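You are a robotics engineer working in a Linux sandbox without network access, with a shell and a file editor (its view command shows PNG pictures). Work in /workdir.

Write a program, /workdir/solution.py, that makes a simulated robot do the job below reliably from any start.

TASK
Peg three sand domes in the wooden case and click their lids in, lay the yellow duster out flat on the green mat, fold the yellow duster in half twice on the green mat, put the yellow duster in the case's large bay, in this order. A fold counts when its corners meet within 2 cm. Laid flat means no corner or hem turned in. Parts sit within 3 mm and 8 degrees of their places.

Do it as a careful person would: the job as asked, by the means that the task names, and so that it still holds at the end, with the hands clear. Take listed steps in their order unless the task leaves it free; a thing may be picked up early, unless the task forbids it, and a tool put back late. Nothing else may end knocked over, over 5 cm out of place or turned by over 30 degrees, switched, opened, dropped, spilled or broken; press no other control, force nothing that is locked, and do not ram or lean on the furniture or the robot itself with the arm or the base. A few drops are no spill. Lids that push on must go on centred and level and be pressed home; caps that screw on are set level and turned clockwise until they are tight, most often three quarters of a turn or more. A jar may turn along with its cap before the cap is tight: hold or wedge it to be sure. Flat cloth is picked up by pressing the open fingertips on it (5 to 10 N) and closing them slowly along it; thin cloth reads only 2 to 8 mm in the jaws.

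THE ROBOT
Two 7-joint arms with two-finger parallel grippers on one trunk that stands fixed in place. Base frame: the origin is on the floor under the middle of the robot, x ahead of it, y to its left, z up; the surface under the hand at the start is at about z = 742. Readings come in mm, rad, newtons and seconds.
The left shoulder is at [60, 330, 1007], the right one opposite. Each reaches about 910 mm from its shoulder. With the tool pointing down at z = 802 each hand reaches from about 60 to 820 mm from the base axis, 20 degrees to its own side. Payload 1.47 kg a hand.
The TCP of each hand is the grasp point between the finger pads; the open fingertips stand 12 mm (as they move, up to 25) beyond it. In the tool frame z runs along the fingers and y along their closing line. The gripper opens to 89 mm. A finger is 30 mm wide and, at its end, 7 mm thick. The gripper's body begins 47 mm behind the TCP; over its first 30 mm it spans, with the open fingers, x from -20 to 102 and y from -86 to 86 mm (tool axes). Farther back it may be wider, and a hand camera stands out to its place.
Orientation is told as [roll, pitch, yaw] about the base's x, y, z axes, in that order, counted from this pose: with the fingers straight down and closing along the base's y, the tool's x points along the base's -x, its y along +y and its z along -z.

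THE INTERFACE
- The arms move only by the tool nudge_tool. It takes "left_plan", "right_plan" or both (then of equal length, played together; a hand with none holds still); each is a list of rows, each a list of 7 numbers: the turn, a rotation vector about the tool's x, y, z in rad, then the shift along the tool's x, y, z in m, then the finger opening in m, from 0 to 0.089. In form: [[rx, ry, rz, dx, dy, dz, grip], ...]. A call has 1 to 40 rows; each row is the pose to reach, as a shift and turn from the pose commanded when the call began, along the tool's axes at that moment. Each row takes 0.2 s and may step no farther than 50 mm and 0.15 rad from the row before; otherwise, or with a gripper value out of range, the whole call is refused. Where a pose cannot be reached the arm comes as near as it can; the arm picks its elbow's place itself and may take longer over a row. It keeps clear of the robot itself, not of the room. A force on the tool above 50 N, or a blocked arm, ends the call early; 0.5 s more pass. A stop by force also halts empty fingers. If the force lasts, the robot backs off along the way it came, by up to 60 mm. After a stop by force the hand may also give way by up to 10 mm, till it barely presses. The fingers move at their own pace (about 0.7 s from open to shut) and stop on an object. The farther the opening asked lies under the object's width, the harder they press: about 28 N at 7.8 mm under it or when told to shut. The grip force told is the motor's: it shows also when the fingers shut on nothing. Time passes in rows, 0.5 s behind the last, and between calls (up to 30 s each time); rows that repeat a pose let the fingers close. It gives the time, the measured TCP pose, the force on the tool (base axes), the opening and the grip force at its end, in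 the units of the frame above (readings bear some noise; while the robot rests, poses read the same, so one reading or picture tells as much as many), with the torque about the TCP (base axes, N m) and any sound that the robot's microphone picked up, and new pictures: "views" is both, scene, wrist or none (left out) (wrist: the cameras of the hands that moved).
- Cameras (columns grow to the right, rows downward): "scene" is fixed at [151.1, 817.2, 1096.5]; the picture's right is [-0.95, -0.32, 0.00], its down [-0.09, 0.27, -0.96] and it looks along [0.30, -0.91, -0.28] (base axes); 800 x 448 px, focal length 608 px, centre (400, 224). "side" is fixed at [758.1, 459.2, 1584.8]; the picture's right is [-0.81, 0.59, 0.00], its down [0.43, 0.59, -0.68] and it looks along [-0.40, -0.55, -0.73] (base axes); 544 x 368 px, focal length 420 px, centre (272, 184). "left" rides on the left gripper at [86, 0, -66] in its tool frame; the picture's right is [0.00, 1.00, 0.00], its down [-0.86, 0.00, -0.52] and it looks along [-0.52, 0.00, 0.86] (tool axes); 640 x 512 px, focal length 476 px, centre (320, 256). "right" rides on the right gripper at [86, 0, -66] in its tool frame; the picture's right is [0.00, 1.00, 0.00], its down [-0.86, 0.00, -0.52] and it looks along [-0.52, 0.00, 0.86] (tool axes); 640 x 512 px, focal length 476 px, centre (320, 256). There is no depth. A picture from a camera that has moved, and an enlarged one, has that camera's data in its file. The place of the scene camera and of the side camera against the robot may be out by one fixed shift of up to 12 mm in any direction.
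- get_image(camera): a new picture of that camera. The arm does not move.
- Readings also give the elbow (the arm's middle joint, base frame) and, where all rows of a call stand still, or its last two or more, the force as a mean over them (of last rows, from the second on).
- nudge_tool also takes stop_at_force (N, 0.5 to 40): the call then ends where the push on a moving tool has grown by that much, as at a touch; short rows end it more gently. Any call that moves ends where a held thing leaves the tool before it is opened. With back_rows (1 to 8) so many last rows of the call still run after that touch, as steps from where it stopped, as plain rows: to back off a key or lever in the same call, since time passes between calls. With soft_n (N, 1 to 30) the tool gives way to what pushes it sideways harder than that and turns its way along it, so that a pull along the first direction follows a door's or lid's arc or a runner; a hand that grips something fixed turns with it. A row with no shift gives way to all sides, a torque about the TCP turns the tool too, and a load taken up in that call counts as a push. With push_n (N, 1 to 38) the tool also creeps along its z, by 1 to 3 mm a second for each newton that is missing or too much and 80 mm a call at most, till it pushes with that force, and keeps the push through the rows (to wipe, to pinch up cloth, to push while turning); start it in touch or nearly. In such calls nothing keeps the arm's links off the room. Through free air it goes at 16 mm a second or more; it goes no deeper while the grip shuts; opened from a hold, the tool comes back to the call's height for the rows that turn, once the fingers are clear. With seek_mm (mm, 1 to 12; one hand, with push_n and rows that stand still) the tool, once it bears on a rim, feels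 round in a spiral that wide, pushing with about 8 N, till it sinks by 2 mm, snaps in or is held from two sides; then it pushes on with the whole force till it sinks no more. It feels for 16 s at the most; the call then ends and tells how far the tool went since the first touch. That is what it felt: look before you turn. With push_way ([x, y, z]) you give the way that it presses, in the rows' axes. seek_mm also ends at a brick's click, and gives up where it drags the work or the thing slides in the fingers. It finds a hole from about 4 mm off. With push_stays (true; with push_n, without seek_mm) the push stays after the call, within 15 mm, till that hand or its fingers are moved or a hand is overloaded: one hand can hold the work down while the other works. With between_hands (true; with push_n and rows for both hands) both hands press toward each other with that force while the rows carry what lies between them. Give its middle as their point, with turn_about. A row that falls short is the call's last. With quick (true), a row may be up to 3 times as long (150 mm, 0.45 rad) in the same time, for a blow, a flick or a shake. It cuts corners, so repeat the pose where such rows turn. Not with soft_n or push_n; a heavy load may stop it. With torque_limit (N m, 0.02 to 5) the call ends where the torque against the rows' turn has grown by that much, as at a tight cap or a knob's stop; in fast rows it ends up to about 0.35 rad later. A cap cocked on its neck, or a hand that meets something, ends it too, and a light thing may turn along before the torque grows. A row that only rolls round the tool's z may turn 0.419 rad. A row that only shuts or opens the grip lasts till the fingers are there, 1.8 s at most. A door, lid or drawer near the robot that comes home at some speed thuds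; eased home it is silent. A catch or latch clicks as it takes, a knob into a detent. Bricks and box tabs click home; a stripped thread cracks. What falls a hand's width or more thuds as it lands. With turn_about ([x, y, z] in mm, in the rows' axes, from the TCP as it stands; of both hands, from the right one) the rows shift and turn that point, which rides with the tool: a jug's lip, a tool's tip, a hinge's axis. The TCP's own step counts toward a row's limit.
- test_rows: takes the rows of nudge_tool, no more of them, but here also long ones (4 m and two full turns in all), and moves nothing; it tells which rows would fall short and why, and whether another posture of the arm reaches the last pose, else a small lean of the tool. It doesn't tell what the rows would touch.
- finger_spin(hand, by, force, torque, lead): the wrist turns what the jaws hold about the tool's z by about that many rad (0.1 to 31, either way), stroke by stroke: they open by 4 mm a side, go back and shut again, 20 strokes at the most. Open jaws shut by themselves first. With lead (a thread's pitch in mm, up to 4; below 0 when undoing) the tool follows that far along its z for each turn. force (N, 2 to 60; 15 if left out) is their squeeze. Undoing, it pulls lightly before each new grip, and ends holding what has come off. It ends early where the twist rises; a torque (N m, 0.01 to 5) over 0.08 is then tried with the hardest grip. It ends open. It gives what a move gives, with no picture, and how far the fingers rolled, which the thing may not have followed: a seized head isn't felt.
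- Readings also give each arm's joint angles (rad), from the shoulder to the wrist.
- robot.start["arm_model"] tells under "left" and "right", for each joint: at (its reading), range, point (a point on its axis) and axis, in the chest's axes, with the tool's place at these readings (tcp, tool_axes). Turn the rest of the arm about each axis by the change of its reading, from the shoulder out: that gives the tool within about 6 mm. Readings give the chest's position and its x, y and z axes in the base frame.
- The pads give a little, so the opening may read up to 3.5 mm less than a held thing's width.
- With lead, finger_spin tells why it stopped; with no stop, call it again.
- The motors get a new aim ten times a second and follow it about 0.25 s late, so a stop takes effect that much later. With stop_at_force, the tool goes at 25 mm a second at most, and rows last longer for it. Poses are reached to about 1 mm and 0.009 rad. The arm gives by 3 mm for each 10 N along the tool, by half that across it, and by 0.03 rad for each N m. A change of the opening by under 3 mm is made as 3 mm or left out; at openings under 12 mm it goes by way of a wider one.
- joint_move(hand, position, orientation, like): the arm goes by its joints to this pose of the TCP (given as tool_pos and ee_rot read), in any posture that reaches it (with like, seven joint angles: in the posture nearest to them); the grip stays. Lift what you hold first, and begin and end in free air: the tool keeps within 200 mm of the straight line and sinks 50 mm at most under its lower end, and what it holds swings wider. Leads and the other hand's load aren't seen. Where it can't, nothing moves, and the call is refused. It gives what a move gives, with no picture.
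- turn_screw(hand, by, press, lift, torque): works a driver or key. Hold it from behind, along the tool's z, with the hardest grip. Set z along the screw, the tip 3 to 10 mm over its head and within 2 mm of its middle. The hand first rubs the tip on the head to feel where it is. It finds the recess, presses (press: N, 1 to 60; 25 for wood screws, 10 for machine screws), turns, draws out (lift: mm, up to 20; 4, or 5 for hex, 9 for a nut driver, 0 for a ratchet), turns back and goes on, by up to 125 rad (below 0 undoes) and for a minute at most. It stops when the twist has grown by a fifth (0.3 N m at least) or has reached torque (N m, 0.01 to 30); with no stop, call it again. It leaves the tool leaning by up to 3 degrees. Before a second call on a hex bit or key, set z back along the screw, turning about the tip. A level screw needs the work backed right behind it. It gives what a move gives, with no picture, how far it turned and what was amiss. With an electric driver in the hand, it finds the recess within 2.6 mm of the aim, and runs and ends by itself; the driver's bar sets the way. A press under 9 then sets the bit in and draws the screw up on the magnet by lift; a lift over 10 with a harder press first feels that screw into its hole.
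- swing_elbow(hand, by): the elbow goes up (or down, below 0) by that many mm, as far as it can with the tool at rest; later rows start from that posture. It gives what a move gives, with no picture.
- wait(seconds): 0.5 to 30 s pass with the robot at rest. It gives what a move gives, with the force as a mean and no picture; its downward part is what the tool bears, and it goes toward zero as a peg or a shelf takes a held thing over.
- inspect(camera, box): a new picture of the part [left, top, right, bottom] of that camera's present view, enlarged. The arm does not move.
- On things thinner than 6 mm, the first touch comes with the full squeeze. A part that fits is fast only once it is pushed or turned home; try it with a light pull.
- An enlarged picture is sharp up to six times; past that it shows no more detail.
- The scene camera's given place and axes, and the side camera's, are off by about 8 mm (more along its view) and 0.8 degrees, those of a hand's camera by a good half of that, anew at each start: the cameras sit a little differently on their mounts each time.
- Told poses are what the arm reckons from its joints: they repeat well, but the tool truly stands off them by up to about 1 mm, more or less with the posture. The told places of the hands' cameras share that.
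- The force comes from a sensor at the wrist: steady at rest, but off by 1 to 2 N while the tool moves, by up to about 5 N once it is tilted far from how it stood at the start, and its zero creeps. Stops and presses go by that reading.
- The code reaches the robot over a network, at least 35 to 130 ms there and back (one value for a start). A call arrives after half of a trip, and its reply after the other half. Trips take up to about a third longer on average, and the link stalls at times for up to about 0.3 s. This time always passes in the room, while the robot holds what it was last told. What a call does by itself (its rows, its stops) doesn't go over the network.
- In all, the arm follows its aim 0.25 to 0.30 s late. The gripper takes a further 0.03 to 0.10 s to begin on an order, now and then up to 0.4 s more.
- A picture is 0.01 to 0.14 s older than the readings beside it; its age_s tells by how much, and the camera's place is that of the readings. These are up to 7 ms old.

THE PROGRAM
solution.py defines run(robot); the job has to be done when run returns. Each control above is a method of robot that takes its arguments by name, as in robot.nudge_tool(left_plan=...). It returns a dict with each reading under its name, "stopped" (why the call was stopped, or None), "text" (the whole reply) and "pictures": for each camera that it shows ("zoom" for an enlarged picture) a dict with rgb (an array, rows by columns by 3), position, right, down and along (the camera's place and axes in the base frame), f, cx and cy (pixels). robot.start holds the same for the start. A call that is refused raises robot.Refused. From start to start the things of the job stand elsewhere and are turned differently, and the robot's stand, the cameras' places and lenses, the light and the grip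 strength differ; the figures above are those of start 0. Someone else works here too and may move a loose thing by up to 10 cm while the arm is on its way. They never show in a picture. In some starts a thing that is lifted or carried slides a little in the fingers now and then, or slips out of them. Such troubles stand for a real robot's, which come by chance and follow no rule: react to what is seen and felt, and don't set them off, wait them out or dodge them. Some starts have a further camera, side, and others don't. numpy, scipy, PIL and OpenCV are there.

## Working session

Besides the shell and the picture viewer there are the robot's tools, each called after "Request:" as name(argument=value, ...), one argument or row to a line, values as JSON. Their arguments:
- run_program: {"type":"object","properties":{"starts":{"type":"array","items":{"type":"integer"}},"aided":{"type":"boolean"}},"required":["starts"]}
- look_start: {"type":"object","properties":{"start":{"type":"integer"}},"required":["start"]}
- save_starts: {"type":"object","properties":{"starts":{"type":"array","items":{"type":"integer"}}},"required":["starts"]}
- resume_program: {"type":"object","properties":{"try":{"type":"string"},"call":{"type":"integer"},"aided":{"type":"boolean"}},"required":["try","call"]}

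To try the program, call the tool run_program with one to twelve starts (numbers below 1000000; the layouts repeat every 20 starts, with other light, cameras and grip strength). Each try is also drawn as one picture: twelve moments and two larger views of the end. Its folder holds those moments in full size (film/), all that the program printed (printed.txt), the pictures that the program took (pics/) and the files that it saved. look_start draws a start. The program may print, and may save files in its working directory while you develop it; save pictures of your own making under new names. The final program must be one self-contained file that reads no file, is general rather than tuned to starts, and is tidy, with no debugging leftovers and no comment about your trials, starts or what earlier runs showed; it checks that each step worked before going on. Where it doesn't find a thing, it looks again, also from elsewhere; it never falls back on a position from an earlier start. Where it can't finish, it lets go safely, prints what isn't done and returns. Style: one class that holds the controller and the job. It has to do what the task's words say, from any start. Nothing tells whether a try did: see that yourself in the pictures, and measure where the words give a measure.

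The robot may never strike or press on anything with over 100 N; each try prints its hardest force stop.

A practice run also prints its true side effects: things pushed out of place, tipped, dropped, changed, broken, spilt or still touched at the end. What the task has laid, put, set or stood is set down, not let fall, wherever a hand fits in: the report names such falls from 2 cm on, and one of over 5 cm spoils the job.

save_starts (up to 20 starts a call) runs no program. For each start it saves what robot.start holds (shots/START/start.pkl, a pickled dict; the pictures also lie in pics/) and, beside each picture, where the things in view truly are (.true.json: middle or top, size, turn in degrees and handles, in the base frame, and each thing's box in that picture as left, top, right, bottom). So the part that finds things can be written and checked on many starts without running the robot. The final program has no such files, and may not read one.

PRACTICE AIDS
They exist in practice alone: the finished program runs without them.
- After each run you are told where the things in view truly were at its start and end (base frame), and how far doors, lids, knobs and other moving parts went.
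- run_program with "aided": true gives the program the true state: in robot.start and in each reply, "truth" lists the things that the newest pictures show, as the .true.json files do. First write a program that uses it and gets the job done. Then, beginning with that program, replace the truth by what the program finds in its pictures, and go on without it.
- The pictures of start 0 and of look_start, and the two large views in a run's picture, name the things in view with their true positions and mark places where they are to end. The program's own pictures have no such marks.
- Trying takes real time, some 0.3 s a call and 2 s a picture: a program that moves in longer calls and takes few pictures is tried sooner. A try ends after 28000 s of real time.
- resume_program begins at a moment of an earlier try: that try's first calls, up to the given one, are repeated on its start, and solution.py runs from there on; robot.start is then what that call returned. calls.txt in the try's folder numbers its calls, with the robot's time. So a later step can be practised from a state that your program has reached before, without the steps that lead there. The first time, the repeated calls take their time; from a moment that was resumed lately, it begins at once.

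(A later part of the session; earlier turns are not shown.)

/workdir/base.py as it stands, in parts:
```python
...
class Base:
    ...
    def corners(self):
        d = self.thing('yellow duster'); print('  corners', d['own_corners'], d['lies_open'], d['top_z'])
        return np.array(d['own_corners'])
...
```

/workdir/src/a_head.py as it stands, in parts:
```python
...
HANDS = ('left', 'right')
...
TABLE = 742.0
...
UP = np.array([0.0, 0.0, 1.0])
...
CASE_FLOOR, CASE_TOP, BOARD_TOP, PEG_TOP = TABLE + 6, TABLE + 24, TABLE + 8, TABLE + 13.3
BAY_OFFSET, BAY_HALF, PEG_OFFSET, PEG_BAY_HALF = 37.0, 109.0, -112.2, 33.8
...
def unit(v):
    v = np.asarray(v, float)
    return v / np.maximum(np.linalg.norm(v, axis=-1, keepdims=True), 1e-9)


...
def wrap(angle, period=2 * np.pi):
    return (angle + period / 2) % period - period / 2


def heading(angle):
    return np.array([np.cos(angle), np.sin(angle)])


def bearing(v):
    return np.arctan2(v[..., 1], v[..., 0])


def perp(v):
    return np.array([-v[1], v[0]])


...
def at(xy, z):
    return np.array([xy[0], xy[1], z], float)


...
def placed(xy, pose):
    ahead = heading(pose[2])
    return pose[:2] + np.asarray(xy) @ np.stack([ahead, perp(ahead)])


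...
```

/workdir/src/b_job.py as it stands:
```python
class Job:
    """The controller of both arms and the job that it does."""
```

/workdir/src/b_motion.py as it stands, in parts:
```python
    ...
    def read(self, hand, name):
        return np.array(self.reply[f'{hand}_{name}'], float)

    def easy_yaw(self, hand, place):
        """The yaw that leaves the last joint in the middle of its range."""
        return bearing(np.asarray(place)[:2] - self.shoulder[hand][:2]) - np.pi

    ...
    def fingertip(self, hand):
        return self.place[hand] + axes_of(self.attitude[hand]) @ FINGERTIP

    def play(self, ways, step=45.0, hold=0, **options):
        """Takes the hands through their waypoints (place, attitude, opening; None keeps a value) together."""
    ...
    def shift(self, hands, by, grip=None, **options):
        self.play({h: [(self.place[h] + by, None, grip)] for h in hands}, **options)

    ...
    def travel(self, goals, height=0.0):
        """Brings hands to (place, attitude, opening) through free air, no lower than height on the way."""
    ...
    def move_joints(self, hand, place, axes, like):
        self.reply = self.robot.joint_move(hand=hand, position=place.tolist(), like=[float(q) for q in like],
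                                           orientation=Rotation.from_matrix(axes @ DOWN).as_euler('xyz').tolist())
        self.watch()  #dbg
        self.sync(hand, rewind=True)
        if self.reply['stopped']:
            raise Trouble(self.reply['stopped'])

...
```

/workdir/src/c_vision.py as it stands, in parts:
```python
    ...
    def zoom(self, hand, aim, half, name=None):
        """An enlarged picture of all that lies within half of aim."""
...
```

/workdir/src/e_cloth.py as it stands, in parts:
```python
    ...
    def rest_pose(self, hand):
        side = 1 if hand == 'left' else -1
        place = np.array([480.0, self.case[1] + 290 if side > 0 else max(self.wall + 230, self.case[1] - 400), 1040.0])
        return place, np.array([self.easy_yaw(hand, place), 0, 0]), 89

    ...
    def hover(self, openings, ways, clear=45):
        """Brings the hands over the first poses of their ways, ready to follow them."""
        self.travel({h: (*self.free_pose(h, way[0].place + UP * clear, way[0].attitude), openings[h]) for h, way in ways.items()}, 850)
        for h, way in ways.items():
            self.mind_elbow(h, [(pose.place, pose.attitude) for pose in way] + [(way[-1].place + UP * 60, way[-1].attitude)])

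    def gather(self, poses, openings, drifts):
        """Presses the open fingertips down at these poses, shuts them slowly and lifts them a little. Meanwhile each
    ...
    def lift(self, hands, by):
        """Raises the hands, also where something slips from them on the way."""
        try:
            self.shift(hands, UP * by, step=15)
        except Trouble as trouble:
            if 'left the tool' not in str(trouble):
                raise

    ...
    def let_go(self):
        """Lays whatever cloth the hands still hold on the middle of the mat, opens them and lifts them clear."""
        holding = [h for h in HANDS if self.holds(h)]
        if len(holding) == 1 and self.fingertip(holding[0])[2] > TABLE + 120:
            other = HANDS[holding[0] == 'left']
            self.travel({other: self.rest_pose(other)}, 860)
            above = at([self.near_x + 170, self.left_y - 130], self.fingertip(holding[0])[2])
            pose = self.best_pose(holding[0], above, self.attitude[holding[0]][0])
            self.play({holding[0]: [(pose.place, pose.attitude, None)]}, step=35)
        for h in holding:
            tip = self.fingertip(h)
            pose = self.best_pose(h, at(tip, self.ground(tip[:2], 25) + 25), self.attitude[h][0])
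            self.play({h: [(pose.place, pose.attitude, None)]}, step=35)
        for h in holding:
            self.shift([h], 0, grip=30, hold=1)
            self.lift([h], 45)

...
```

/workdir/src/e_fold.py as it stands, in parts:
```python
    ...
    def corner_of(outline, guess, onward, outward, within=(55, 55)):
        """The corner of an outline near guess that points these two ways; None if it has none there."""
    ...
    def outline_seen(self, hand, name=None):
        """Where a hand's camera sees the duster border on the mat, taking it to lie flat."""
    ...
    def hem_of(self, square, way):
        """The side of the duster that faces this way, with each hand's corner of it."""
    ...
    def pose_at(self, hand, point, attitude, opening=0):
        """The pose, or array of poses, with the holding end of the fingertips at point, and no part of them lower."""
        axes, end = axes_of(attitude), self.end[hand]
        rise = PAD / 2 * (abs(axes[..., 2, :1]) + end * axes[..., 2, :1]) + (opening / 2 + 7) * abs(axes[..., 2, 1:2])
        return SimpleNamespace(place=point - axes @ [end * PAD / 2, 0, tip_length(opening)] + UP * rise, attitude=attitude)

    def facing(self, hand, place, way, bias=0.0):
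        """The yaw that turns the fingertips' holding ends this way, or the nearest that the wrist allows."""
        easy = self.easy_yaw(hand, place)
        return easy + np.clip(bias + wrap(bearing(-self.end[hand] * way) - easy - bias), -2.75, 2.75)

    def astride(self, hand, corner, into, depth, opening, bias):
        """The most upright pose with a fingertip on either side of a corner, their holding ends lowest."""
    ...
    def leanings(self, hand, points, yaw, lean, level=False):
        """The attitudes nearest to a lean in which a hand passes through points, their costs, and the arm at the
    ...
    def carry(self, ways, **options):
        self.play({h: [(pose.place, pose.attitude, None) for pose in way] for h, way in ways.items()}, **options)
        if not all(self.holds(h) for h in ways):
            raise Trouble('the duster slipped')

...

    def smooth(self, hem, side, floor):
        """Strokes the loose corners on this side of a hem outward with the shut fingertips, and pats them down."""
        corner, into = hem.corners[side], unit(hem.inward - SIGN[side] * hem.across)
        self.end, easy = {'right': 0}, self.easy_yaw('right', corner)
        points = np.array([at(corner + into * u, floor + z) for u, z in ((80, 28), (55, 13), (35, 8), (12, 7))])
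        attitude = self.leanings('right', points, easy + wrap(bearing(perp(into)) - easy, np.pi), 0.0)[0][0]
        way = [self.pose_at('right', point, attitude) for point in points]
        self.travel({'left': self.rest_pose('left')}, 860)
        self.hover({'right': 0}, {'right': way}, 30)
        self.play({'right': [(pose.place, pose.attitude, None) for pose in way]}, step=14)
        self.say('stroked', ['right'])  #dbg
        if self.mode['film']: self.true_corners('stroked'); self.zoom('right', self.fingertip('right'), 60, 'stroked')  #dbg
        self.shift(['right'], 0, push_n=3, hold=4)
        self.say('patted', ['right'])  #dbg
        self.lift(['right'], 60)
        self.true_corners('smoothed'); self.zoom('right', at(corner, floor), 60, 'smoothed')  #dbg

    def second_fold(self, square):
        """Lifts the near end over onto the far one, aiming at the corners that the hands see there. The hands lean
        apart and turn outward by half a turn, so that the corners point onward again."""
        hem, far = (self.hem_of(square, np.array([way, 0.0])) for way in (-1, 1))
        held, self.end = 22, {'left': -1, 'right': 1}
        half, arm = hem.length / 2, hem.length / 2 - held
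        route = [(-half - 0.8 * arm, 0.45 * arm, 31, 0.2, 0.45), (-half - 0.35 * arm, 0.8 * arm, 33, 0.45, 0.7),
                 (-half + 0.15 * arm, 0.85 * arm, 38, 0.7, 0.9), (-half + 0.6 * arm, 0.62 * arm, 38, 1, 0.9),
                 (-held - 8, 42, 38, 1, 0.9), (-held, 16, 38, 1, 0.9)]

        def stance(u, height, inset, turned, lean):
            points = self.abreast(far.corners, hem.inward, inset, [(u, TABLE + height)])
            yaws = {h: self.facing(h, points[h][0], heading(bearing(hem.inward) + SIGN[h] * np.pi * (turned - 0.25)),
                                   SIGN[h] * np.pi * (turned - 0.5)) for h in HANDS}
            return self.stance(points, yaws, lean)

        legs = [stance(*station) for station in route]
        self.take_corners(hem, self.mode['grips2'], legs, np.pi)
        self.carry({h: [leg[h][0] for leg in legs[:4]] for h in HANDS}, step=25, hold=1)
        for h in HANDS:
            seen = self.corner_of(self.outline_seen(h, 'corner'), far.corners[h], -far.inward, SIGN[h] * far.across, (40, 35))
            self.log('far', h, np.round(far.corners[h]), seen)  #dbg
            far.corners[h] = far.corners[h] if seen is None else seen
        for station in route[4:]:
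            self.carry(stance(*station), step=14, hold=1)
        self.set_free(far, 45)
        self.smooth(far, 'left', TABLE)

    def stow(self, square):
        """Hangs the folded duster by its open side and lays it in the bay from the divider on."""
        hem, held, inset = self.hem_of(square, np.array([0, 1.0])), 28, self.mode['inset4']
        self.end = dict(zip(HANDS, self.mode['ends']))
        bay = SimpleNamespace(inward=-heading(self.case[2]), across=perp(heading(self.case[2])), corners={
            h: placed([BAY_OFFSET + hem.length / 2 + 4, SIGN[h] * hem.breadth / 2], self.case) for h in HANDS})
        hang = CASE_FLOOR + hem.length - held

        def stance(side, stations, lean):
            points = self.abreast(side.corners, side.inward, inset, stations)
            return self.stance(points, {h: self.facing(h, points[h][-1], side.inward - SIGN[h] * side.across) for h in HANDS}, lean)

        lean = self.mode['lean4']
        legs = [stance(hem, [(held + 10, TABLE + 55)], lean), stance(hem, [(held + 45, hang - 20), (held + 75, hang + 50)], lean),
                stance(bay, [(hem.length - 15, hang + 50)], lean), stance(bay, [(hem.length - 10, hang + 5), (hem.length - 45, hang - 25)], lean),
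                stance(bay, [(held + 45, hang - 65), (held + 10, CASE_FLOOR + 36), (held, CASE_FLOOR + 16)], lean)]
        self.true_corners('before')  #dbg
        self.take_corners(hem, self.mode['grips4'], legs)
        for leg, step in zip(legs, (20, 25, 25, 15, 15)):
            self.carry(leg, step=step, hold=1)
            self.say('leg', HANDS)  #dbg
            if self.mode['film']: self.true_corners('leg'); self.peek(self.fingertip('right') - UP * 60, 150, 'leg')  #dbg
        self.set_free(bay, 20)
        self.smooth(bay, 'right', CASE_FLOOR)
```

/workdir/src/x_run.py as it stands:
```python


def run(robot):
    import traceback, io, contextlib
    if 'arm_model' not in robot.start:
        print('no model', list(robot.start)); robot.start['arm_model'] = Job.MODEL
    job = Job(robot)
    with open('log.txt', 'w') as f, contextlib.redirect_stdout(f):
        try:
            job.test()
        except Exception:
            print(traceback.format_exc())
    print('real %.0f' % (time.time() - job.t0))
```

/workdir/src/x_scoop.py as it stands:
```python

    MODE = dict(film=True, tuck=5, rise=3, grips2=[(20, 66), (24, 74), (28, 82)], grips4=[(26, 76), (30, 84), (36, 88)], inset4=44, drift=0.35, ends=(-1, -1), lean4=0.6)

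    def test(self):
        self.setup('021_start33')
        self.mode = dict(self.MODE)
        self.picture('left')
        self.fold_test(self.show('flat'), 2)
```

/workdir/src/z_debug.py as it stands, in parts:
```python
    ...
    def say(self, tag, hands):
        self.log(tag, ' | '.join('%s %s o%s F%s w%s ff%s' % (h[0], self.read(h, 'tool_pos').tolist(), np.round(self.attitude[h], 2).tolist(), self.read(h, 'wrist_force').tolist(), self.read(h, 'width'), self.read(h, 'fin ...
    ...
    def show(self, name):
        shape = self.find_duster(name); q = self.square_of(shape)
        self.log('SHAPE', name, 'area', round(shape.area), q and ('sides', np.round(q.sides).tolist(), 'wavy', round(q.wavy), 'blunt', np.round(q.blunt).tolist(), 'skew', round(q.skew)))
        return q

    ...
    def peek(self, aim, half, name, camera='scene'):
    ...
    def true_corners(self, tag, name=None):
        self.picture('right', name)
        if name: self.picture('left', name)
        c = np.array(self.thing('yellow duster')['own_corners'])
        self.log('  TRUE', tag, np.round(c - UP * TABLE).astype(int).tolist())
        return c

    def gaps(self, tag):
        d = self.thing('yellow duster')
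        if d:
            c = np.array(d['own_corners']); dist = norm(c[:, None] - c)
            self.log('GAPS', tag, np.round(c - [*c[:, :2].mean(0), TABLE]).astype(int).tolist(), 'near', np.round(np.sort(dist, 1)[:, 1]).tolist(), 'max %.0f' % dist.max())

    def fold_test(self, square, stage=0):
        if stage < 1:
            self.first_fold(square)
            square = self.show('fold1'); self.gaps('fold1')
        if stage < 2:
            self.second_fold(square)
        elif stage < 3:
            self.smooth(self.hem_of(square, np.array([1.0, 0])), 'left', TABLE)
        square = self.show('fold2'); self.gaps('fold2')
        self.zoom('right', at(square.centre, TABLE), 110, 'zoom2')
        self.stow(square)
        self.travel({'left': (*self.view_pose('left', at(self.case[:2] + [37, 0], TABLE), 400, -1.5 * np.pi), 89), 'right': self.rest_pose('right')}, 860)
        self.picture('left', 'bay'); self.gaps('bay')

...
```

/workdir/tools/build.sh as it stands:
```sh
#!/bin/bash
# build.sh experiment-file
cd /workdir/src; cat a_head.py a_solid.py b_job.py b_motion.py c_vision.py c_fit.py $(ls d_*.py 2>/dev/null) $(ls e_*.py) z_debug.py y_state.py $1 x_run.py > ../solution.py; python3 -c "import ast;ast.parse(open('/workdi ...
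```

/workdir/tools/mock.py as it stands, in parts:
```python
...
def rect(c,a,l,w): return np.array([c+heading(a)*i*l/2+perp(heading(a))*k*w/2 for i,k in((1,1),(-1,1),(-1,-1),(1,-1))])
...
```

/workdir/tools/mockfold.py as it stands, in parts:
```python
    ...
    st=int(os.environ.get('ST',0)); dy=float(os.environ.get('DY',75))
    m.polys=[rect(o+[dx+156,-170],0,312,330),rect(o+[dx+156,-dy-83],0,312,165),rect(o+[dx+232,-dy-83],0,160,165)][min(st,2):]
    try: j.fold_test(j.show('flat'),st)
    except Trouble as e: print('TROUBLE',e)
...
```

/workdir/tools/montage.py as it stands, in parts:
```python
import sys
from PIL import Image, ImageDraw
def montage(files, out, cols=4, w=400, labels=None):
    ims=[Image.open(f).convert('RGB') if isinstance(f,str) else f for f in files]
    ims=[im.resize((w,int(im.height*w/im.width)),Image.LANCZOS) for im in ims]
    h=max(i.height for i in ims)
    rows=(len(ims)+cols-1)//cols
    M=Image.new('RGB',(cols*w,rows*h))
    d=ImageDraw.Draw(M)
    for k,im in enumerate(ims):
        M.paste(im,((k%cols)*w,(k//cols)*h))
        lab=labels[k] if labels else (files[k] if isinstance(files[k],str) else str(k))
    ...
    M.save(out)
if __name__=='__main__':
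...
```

```bash
cd /workdir; python3 - <<'E'
s=open('src/e_fold.py').read()
s=s.replace("hem, held, inset = self.hem_of(square, np.array([0, 1.0])), 28","hem, held, inset = self.hem_of(square, np.array([1.0, 0])), 28")
s=s.replace("Hangs the folded duster by its open side and","Hangs the folded duster by its loose corners and")
s=s.replace("self.smooth(bay, 'right', CASE_FLOOR)","self.smooth(bay, 'left', CASE_FLOOR, 'left')")
old=s[s.index("    def smooth(self"):s.index("    def second_fold(")]
new=old.replace("def smooth(self, hem, side, floor):","def smooth(self, hem, side, floor, hand='right'):").replace("self.travel({'left': self.rest_pose('left')}, 860)","self.travel({other: self.rest_pose(other)}, 860)").replace("'right'","hand").replace("hand=hand","hand='right'").replace("        self.end, easy =","        other = HANDS[hand == 'left']\n        self.end, easy =")
s=s.replace(old,new)
s=s.replace("    def stow(self, square):",'''    def slide(self, square, goal):
        """Presses the open fingertips on the folded duster and slides its middle to goal."""
        self.end, easy = {'right': 0}, self.easy_yaw('right', square.centre)
        way = unit(goal - square.centre)
        points = np.array([at(xy + way * 20, TABLE) for xy in (square.centre, goal)])
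        attitude = self.leanings('right', points, easy + wrap(bearing(way) - easy, np.pi), 0.0, True)[0][0]
        start, end = (self.pose_at('right', point, attitude, 70) for point in points)
        self.hover({'right': 70}, {'right': [start, end]}, 50)
        self.play({'right': [(start.place + UP * 12, start.attitude, None)]}, step=20)
        self.shift(['right'], 0, push_n=4, hold=4)
        self.say('press', ['right'])  #dbg
        self.shift(['right'], end.place - start.place, step=14, hold=1, push_n=4)
        self.say('slid', ['right'])  #dbg
        self.lift(['right'], 50)

    def stow_by_one(self, square):
        """Hangs the folded duster by its four corners and lays it in the bay from the opposite corner on."""
        hem, held, self.end = self.hem_of(square, heading(self.case[2])), 30, {'right': -1}
        bay = SimpleNamespace(inward=-heading(self.case[2]), across=perp(heading(self.case[2])), corners={
            'right': placed([BAY_OFFSET + hem.breadth / 2 + 8, -hem.length / 2 - 8], self.case)})
        goal = bay.corners['right']
        into, across, length = unit(hem.inward - hem.across), heading(self.case[2] + 0.75 * np.pi), np.hypot(hem.length, hem.breadth)
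        hang = length - held

        def way(corner, ridge, stations):
            points = [at(corner + ridge * u, CASE_FLOOR + z) for u, z in stations]
            return [self.pose_at('right', point, self.leanings('right', point[None], self.facing('right', point, ridge), 0.0)[0][0]) for point in points]

        legs = [way(hem.corners['left'], into, [(held + 25, 75), (held + 80, 160), (held + 120, hang + 55)]),
                way(goal, across, [(length - 45, hang + 60)]), way(goal, across, [(length - 30, hang + 10), (length - 60, hang - 20)]),
                way(goal, across, [(held + 80, hang - 70), (held + 35, 65), (held + 10, 28), (held, 14)])]
        self.true_corners('before')  #dbg
        depth, opening = self.mode['grips4'][0]
        corner = hem.corners['left']
        pose = self.astride('right', corner, into, depth, opening, 0)
        self.hover({'right': opening}, {'right': [pose] + sum(legs, [])}, 35)
        seen = self.corner_of(self.outline_seen('right', 'astride'), corner, -hem.inward, hem.across, (40, 40))
        pose.place = pose.place + at(seen - corner, 0)
        self.gather({'right': pose}, {'right': opening}, {'right': at(into, 0) * self.mode['drift']})
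        self.true_corners('pinched'); self.zoom('right', self.fingertip('right'), 50, 'pinched')  #dbg
        for leg, step in zip(legs, (25, 25, 15, 15)):
            self.carry({'right': leg}, step=step, hold=2)
            if self.mode['film']: self.true_corners('leg'); self.peek(self.fingertip('right') - UP * 60, 150, 'leg')  #dbg
        self.shift(['right'], UP * 3, grip=40, hold=3)
        self.lift(['right'], 50)
        self.true_corners('freed'); self.zoom('right', at(goal, CASE_FLOOR), 70, 'freed')  #dbg
        self.smooth(bay, 'right', CASE_FLOOR)

    def stow(self, square):''')
open('src/e_fold.py','w').write(s)
s=open('src/z_debug.py').read()
s=s.replace("""        self.stow(square)
""","""        if self.mode['one']:
            self.stow_by_one(square)
        else:
            self.slide(square, np.array([self.near_x + 90, self.left_y - 85]))
            square = self.show('slid'); self.gaps('slid')
            self.stow(square)
""")
open('src/z_debug.py','w').write(s)
s=open('src/x_scoop.py').read()
s=s.replace("lean4=0.6","lean4=0.4, one=True")
open('src/x_scoop.py','w').write(s)
s=open('tools/mockfold.py').read()
s=s.replace("rect(o+[dx+232,-dy-83],0,160,165)][min(st,2):]","rect(o+[dx+232,-dy-83],0,160,165)][min(st,2):]\n    m.polys+=m.polys[-1:]*(st>1)+[rect(o+[90,-85],0,160,165)]")
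open('tools/mockfold.py','w').write(s)
E
tools/build.sh x_scoop.py; for e in True False; do echo "######## $e"; ST=2 SHOW="stance way astride" M="dict(one=$e)" python3 tools/mockfold.py 13 15 6 2>&1 | cut -c1-170; done
```

```text
######## True
===== 13 [490.0, 50.0, 754.0]
cpu 1.316932201385498 margin 298.17487617496954
===== 15 [540.0, 200.0, 754.0]
cpu 1.3413467407226562 margin 169.5166968118466
===== 6 [440.0, 0.0, 754.0]
cpu 1.3168513774871826 margin 344.4881983064988
######## False
===== 13 [490.0, 50.0, 754.0]
stance cost 0.00 gap 68 [[-2.36, 0.0, -0.4], [-3.93, 0.0, 0.4]]
stance cost 0.00 gap 68 [[-2.36, 0.0, -0.4], [-3.93, 0.0, 0.4]]
stance cost 0.00 gap 68 [[-2.36, 0.0, -0.4], [-3.93, 0.0, 0.4]]
stance cost 0.00 gap 68 [[-2.36, 0.0, -0.4], [-3.93, 0.0, 0.4]]
stance cost 0.00 gap 68 [[-2.36, 0.0, -0.4], [-3.93, 0.0, 0.4]]
way 0.1 33
cpu 1.9693293571472168 margin 299.6198739132652
===== 15 [540.0, 200.0, 754.0]
stance cost 0.00 gap 67 [[-2.36, 0.0, -0.4], [-3.93, 0.0, 0.4]]
stance cost 0.00 gap 67 [[-2.36, 0.0, -0.4], [-3.93, 0.0, 0.4]]
stance cost 0.00 gap 67 [[-2.36, 0.0, -0.4], [-3.93, 0.0, 0.4]]
stance cost 0.00 gap 67 [[-2.36, 0.0, -0.4], [-3.93, 0.0, 0.4]]
stance cost 0.00 gap 67 [[-2.36, 0.0, -0.4], [-3.93, 0.0, 0.4]]
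way 0.1 33
cpu 1.8160285949707031 margin 169.5166968118466
===== 6 [440.0, 0.0, 754.0]
stance cost 0.00 gap 68 [[-2.36, 0.0, -0.4], [-3.93, 0.0, 0.4]]
stance cost 0.00 gap 68 [[-2.36, 0.0, -0.4], [-3.93, 0.0, 0.4]]
stance cost 0.00 gap 68 [[-2.36, 0.0, -0.4], [-3.93, 0.0, 0.4]]
stance cost 0.00 gap 68 [[-2.36, 0.0, -0.4], [-3.93, 0.0, 0.4]]
stance cost 0.00 gap 68 [[-2.36, 0.0, -0.4], [-3.93, 0.0, 0.4]]
way 0.1 33
cpu 2.338866710662842 margin 342.7834001543455
```

Request:
resume_program(
  try="038_start33",
  call=170,
  aided=true,
)

```text
start 33: the program ran to its end; ended at 301 s after 53 calls; force stops 0; side effects: none; picture: runs/039_start33/film.png
truly, at the start (base frame, mm): collared sand dome middle [369.0, 291.0, 768.0], turned 6.0 degrees; collared sand dome middle [368.0, 217.0, 768.0], turned -101.0 degrees; collared sand dome middle [553.0, 291.0, 768.0], turned 117.0 degrees; cast lid middle [561.0, 212.0, 749.0], turned 26.0 degrees; cast lid middle [471.0, 174.0, 748.0], turned -125.0 degrees; cast lid middle [434.0, 319.0, 748.0], turned 56.0 degrees; yellow duster middle [544.0, -340.0, 763.0], its own corners [[526.0, -365.0, 743.0], [427.0, -418.0, 757.0], [511.0, -357.0, 796.0], [676.0, -335.0, 744.0]], 28% lying open; green mat top [691.0, 10.0, 742.0], turned -90.0 degrees; case's large bay top [527.0, 50.0, 748.0], turned -90.0 degrees; dome board middle [455.0, 250.0, 746.0], turned -90.0 degrees; wooden case middle [490.0, 50.0, 754.0], turned -90.0 degrees
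truly, at the end (base frame, mm): collared sand dome middle [369.0, 291.0, 768.0], turned 6.0 degrees; collared sand dome middle [368.0, 217.0, 768.0], turned -101.0 degrees; collared sand dome middle [553.0, 291.0, 768.0], turned 117.0 degrees; cast lid middle [561.0, 212.0, 749.0], turned 26.0 degrees; cast lid middle [471.0, 174.0, 748.0], turned -125.0 degrees; cast lid middle [434.0, 319.0, 748.0], turned 56.0 degrees; yellow duster middle [577.0, 13.0, 764.0], its own corners [[631.0, -50.0, 757.0], [633.0, -58.0, 763.0], [635.0, -58.0, 749.0], [633.0, -39.0, 753.0]], 19% lying open; green mat top [691.0, 10.0, 742.0], turned -90.0 degrees; case's large bay top [527.0, 50.0, 748.0], turned -90.0 degrees; wooden case middle [490.0, 50.0, 754.0], turned -90.0 degrees; dome board middle [455.0, 250.0, 746.0], turned -90.0 degrees
real 191
```

```bash
cd /workdir; d=$(ls -d runs/039*); cd $d; grep -v "PIC\|cost\|astride" log.txt | cut -c1-220; python3 ../../tools/montage.py /tmp/m.png 4 480 $(ls p*.png | grep -v "flat\|fold2\|astride")
```

```text
 239.8   TRUE corners [[679, -206, 744], [666, -215, 782], [682, -209, 744], [677, -207, 745]] open 0.26 top 782.0 dist [41, 41, 5, 2, 4, 39]
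 239.8 SHAPE flat area 26405 ('sides', [160.0, 166.0, 154.0, 172.0], 'wavy', 7, 'blunt', [2.0, 8.0, 4.0, 3.0], 'skew', 3)
 247.2 stroked r [674.0, -213.2, 774.3] o[-3.93, 0.0, 0.0] F[-0.7, 0.3, -0.1] w0.0 ff19.6
 247.2   TRUE stroked [[679, -206, 1], [677, -198, 5], [685, -208, 3], [677, -207, 2]]
 249.3 patted r [673.9, -213.5, 770.9] o[-3.93, 0.0, -0.0] F[-0.8, 0.7, 3.0] w0.0 ff19.6
 250.7   TRUE smoothed [[679, -206, 1], [676, -198, 12], [685, -208, 2], [677, -207, 3]]
 253.9   TRUE corners [[679, -206, 743], [676, -198, 754], [685, -208, 744], [677, -207, 745]] open 0.26 top 772.0 dist [13, 16, 8, 3, 6, 12]
 253.9 SHAPE fold2 area 27057 ('sides', [159.0, 176.0, 156.0, 169.0], 'wavy', 8, 'blunt', [2.0, 8.0, 7.0, 2.0], 'skew', 5)
 253.9 GAPS fold2 [[0, -1, 1], [-3, 7, 12], [6, -3, 2], [-2, -2, 3]] near [3.0, 13.0, 6.0, 3.0] max 17
 253.9   TRUE before [[679, -206, 1], [676, -198, 12], [685, -208, 2], [677, -207, 3]]
 261.2 press r [675.6, -211.7, 761.6] o[-2.37, 0.05, 0.05] F[-6.0, -0.9, 12.3] w70.7 ff5.5
 265.2 shut r [666.6, -218.7, 767.8] o[-2.37, 0.06, 0.06] F[-0.2, 2.2, 4.5] w3.5 ff24.3
 266.2 lifted r [664.8, -221.7, 788.0] o[-2.37, 0.06, 0.05] F[-0.7, 0.1, -0.2] w3.5 ff23.4
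 266.2   TRUE pinched [[670, -219, 28], [669, -217, 38], [673, -216, 41], [666, -220, 21]]
 270.3   TRUE leg [[592, -290, 274], [591, -288, 284], [595, -286, 287], [587, -292, 268]]
 275.1   TRUE leg [[499, 86, 278], [503, 84, 289], [503, 83, 291], [498, 90, 272]]
 278.1   TRUE leg [[509, 75, 197], [513, 73, 209], [513, 71, 211], [508, 79, 192]]
 282.9   TRUE leg [[612, -29, 26], [616, -30, 37], [615, -32, 39], [610, -25, 20]]
 286.3   TRUE freed [[596, -32, 17], [605, -35, 25], [601, -40, 23], [601, -20, 13]]
 293.9 stroked r [613.3, -27.5, 780.6] o[-2.36, 0.0, 0.0] F[-2.5, 1.4, 1.8] w0.0 ff17.1
 293.9   TRUE stroked [[625, -50, 7], [635, -57, 8], [634, -58, 7], [635, -37, 8]]
 296.0 patted r [613.4, -27.4, 780.2] o[-2.36, -0.0, -0.0] F[-2.4, 0.7, 3.2] w0.0 ff17.4
 297.5   TRUE smoothed [[631, -50, 15], [633, -58, 21], [635, -58, 7], [633, -39, 11]]
 300.6 GAPS bay [[-2, 1, 15], [0, -7, 21], [2, -7, 7], [0, 12, 11]] near [10.0, 10.0, 12.0, 12.0] max 21
```

View /tmp/m.png

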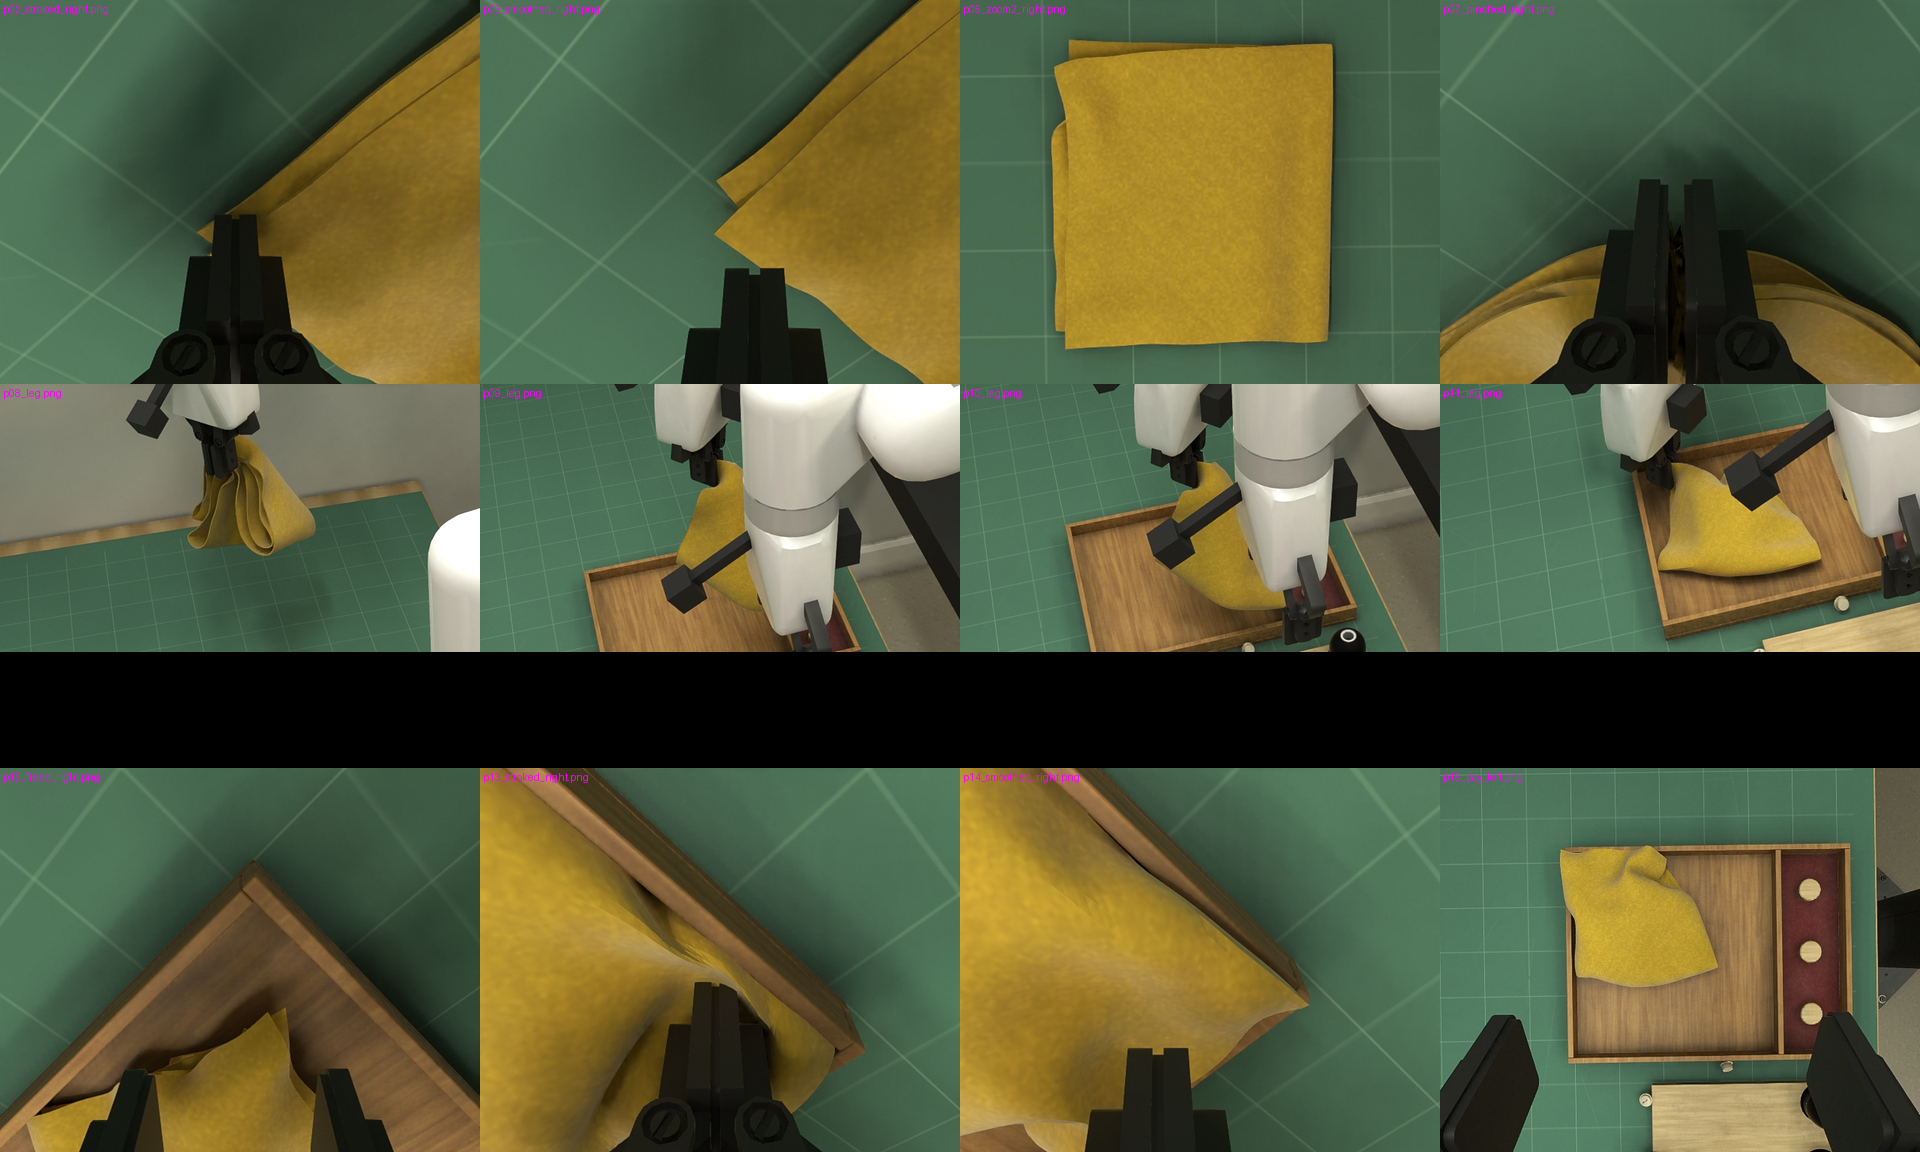

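```bash
cd /workdir; grep -n "" runs/039_start33/calls.txt | sed -n 180,195p; sed -i 's/one=True/one=False/; s/self.fold_test(self.show(.flat.), 2)/self.fold_test(None, 3)/' src/x_scoop.py; tools/build.sh x_scoop.py; tail -22 solution.py | head -10
```

```text
180:180 250.7 s nudge_tool
181:181 250.8 s get_image
182:182 250.9 s inspect
183:183 253.9 s nudge_tool
184:184 254.0 s get_image
185:185 254.3 s inspect
186:186 254.8 s get_image
187:187 257.6 s nudge_tool
188:188 257.8 s get_image
189:189 259.2 s nudge_tool
190:190 261.2 s nudge_tool
191:191 263.4 s nudge_tool
192:192 265.2 s nudge_tool
193:193 266.2 s nudge_tool
194:194 266.3 s get_image
195:195 266.4 s inspect
    MODEL = {'left': {'at': [0.08692, 0.09774, 0.39706, 1.79559, -0.03979, 1.25681, -2.64714], 'range': [[-3.05433, 3.05433], [-2.02458, 2.05949], [-3.05433, 3.05433], [-0.05236, 3.15905], [-3.05433, 3.05433], [-1.65806, 3.10669], [-3.05433, 3.05433]], 'point': [[60.0, 330.0, 0.0], [60.0, 330.0, 0.0], [88.5, 327.5, 291.6], [134.7, 303.1, 286.9], [444.0, 139.9, 254.5], [444.0, 139.9, 254.5], [510.8, 103.8, 157.4]], 'axis': [[0.0, 0.0, -1.0], [0.0868, 0.9962, 0.0], [-0.0973, 0.0085, -0.9952], [0.4634, 0.8853, -0.0378], [-0.8369, 0.4513, 0.3096], [0.4747, 0.8802, 0.0001], [0.0006, -0.0005, 1.0]], 'slides': [False, False, False, False, False, False, False], 'tcp': [510.7, 103.9, 7.6], 'tool_axes': [[-1.0, 0.0002, 0.0006], [0.0002, 1.0, 0.0005], [-0.0006, 0.0005, -1.0]]}, 'right': {'at': [1.31964, -0.71209, -0.7271, 2.10731, -0.4489, 1.60256, -2.43089], 'range': [[-3.05433, 3.05433], [-2.02458, 2.05949], [-3.05433, 3.05433], [-0.05236, 3.15905], [-3.05433, 3.05433], [-1.65806, 3.10669], [-3.05433, 3.05433]], 'point': [[60.0, -330.0, 0.0], [60.0, -330.0, 0.0], [12.4, -515.4, 221.8], [53.6, -495.4, 247.4], [333.2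, -298.9, 328.4], [333.2, -298.9, 328.4], [390.8, -249.2, 231.5]], 'axis': [[0.0, 0.0, 1.0], [-0.9686, 0.2486, 0.0], [-0.1624, -0.6329, 0.757], [-0.5986, 0.6731, 0.4343], [0.7572, 0.6523, 0.0327], [-0.6527, 0.7576, 0.0006], [0.0004, 0.0011, -1.0]], 'slides': [False, False, False, False, False, False, False], 'tcp': [390.9, -249.1, 81.7], 'tool_axes': [[-1.0, -0.0005, -0.0004], [-0.0005, 1.0, 0.0011], [0.0004, 0.0011, -1.0]]}}

    MODE = dict(film=True, tuck=5, rise=3, grips2=[(20, 66), (24, 74), (28, 82)], grips4=[(26, 76), (30, 84), (36, 88)], inset4=44, drift=0.35, ends=(-1, -1), lean4=0.4, one=False)

    def test(self):
        self.setup('021_start33')
        self.mode = dict(self.MODE)
        self.picture('left')
        self.fold_test(None, 3)
```

Request:
resume_program(
  try="039_start33",
  call=184,
  aided=true,
)

```text
start 33: the program ran to its end; ended at 348 s after 69 calls; force stops 0; side effects: none; picture: runs/040_start33/film.png
truly, at the start (base frame, mm): collared sand dome middle [369.0, 291.0, 768.0], turned 6.0 degrees; collared sand dome middle [368.0, 217.0, 768.0], turned -101.0 degrees; collared sand dome middle [553.0, 291.0, 768.0], turned 117.0 degrees; cast lid middle [561.0, 212.0, 749.0], turned 26.0 degrees; cast lid middle [471.0, 174.0, 748.0], turned -125.0 degrees; cast lid middle [434.0, 319.0, 748.0], turned 56.0 degrees; yellow duster middle [544.0, -340.0, 763.0], its own corners [[526.0, -365.0, 743.0], [427.0, -418.0, 757.0], [511.0, -357.0, 796.0], [676.0, -335.0, 744.0]], 28% lying open; green mat top [691.0, 10.0, 742.0], turned -90.0 degrees; case's large bay top [527.0, 50.0, 748.0], turned -90.0 degrees; dome board middle [455.0, 250.0, 746.0], turned -90.0 degrees; wooden case middle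 [490.0, 50.0, 754.0], turned -90.0 degrees
truly, at the end (base frame, mm): collared sand dome middle [369.0, 291.0, 768.0], turned 6.0 degrees; collared sand dome middle [368.0, 217.0, 768.0], turned -101.0 degrees; collared sand dome middle [553.0, 291.0, 768.0], turned 117.0 degrees; cast lid middle [561.0, 212.0, 749.0], turned 26.0 degrees; cast lid middle [471.0, 174.0, 748.0], turned -125.0 degrees; cast lid middle [434.0, 319.0, 748.0], turned 56.0 degrees; yellow duster middle [538.0, 48.0, 753.0], its own corners [[616.0, 120.0, 752.0], [606.0, 133.0, 757.0], [612.0, 126.0, 752.0], [614.0, 121.0, 753.0]], 26% lying open; green mat top [691.0, 10.0, 742.0], turned -90.0 degrees; case's large bay top [527.0, 50.0, 748.0], turned -90.0 degrees; wooden case middle [490.0, 50.0, 754.0], turned -90.0 degrees; dome board middle [455.0, 250.0, 746.0], turned -90.0 degrees
real 309
```

```bash
cd /workdir; d=$(ls -d runs/040*); cd $d; grep -v "PIC\|cost\|astride" log.txt | cut -c1-220; python3 ../../tools/montage.py /tmp/m.png 4 480 $(ls p*.png | grep -v "flat\|fold2\|astride\|zoom2")
```

```text
 255.7   TRUE corners [[679, -206, 743], [676, -198, 754], [685, -208, 744], [677, -207, 745]] open 0.26 top 772.0 dist [13, 16, 8, 3, 6, 12]
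 255.7 SHAPE fold2 area 27108 ('sides', [159.0, 175.0, 157.0, 170.0], 'wavy', 7, 'blunt', [3.0, 8.0, 7.0, 2.0], 'skew', 6)
 255.7 GAPS fold2 [[0, -1, 1], [-3, 7, 12], [6, -3, 2], [-2, -2, 3]] near [3.0, 13.0, 6.0, 3.0] max 17
 261.8 press r [586.6, -277.4, 764.6] o[-3.55, 0.0, -0.0] F[-1.6, 0.2, 3.1] w70.0 ff0.9
 265.6 slid r [404.5, -196.3, 764.2] o[-3.55, 0.01, 0.0] F[1.1, -0.6, 4.8] w70.3 ff1.3
 269.8   TRUE corners [[497, -125, 743], [492, -117, 756], [502, -127, 744], [494, -126, 745]] open 0.26 top 773.0 dist [16, 18, 8, 3, 5, 14]
 269.8 SHAPE slid area 27580 ('sides', [156.0, 176.0, 162.0, 171.0], 'wavy', 8, 'blunt', [3.0, 2.0, 11.0, 1.0], 'skew', 9)
 269.8 GAPS slid [[1, -1, 1], [-4, 7, 14], [6, -3, 2], [-2, -2, 3]] near [4.0, 14.0, 5.0, 4.0] max 19
 269.8   TRUE before [[497, -125, 1], [492, -117, 14], [502, -127, 2], [494, -126, 3]]
 276.6 corner left 26 76 [ 503. -116.] [ 502. -124.]
 280.3 press l [494.2, -133.6, 761.2] o[-2.42, 0.06, 0.05] F[1.2, -1.5, 5.0] w72.1 ff0.1
 288.6 shut l [485.7, -139.6, 768.1] o[-2.41, 0.06, 0.05] F[1.3, 2.6, 5.0] w6.6 ff2.8
 294.6 shut l [483.3, -141.0, 768.1] o[-2.42, 0.06, 0.05] F[0.0, 0.3, 0.2] w6.6 ff2.5
 300.8 shut l [483.3, -140.7, 771.1] o[-2.42, 0.06, 0.05] F[-0.2, 0.0, 0.1] w6.6 ff2.7
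 302.4 lifted l [483.1, -141.3, 795.9] o[-2.42, 0.06, 0.05] F[-0.2, -0.1, -0.3] w3.5 ff23.6
 302.4   TRUE pinched [[482, -143, 41], [483, -140, 46], [477, -147, 31], [483, -140, 41]]
 302.4 way 0.1 37
 305.8 corner right 26 76 [ 492. -294.] [ 495. -283.]
 309.2 press r [488.0, -273.6, 759.4] o[-3.99, 0.05, -0.06] F[-3.2, 0.0, 9.5] w77.7 ff5.8
 313.0 shut r [479.1, -264.8, 767.9] o[-4.0, 0.05, -0.06] F[-0.6, -1.6, 4.2] w2.8 ff23.1
 314.0 lifted r [477.8, -264.2, 791.2] o[-4.0, 0.05, -0.06] F[-0.7, 0.0, -0.2] w2.8 ff23.6
 314.0   TRUE pinched [[483, -140, 43], [483, -137, 47], [477, -146, 33], [483, -138, 42]]
 316.0 leg l [472.8, -138.8, 825.9] o[-2.42, 0.0, -0.4] F[-1.4, -0.9, 0.6] w3.5 ff23.9 | r [467.2, -267.0, 826.2] o[-3.99, 0.0, 0.4] F[-1.3, 0.0, 0.2] w2.8 ff23.1
 316.0   TRUE leg [[471, -145, 74], [472, -141, 77], [465, -154, 67], [471, -144, 72]]
 318.8 leg l [408.1, -135.4, 957.8] o[-2.42, 0.0, -0.4] F[-1.3, -0.8, 0.5] w3.5 ff24.4 | r [402.4, -263.3, 958.1] o[-3.99, 0.0, 0.4] F[-1.3, 0.4, 0.0] w2.8 ff22.9
 318.8   TRUE leg [[407, -142, 205], [407, -138, 208], [401, -151, 198], [407, -140, 204]]
 322.5 leg l [477.2, 114.8, 958.0] o[-2.36, 0.0, -0.4] F[-1.4, -1.0, 0.4] w3.5 ff23.7 | r [475.9, -12.4, 956.8] o[-3.92, -0.01, 0.4] F[-1.3, 0.0, 0.2] w2.8 ff23.2
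 322.5   TRUE leg [[476, 108, 206], [476, 112, 209], [470, 99, 199], [476, 110, 205]]
 325.3 leg l [507.2, 114.5, 883.1] o[-2.36, 0.0, -0.4] F[-1.5, -0.8, 0.5] w3.5 ff24.3 | r [506.9, -14.1, 882.8] o[-3.93, 0.0, 0.4] F[-1.1, 0.2, 0.0] w2.8 ff23.9
 325.3   TRUE leg [[506, 108, 131], [506, 112, 134], [500, 99, 124], [506, 109, 130]]
 328.6 leg l [591.7, 114.4, 793.5] o[-2.36, 0.0, -0.4] F[-1.5, -0.7, 0.7] w3.5 ff24.1 | r [592.4, -14.3, 792.9] o[-3.93, 0.0, 0.4] F[-1.5, 0.1, 0.2] w2.8 ff23.1
 328.6   TRUE leg [[590, 108, 41], [590, 112, 44], [585, 99, 34], [590, 109, 40]]
 328.6 end l [591.7, 114.4, 793.5] o[-2.36, 0.0, -0.4] F[-1.5, -0.7, 0.7] w3.5 ff24.1 | r [592.4, -14.3, 792.9] o[-3.93, 0.0, 0.4] F[-1.5, 0.1, 0.2] w2.8 ff23.1
 328.6   TRUE end [[590, 108, 41], [590, 112, 44], [584, 99, 34], [590, 109, 40]]
 331.2   TRUE open [[611, 117, 17], [592, 118, 56], [592, 101, 40], [591, 109, 41]]
 333.4   TRUE freed [[613, 118, 16], [604, 128, 29], [601, 124, 10], [604, 121, 12]]
 341.7 stroked l [601.2, 131.2, 780.4] o[-3.93, 0.0, 0.0] F[-0.4, 0.0, -0.2] w0.0 ff19.5
 341.7   TRUE stroked [[616, 120, 7], [605, 133, 9], [612, 127, 8], [614, 121, 8]]
 343.9 patted l [602.0, 130.8, 775.9] o[-3.93, 0.0, 0.0] F[-1.3, 0.3, 3.2] w0.0 ff19.5
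 345.4   TRUE smoothed [[616, 120, 10], [606, 133, 15], [612, 126, 10], [614, 121, 11]]
 347.7 GAPS bay [[4, -5, 10], [-6, 8, 15], [0, 1, 10], [2, -4, 11]] near [2.0, 10.0, 5.0, 2.0] max 17
```

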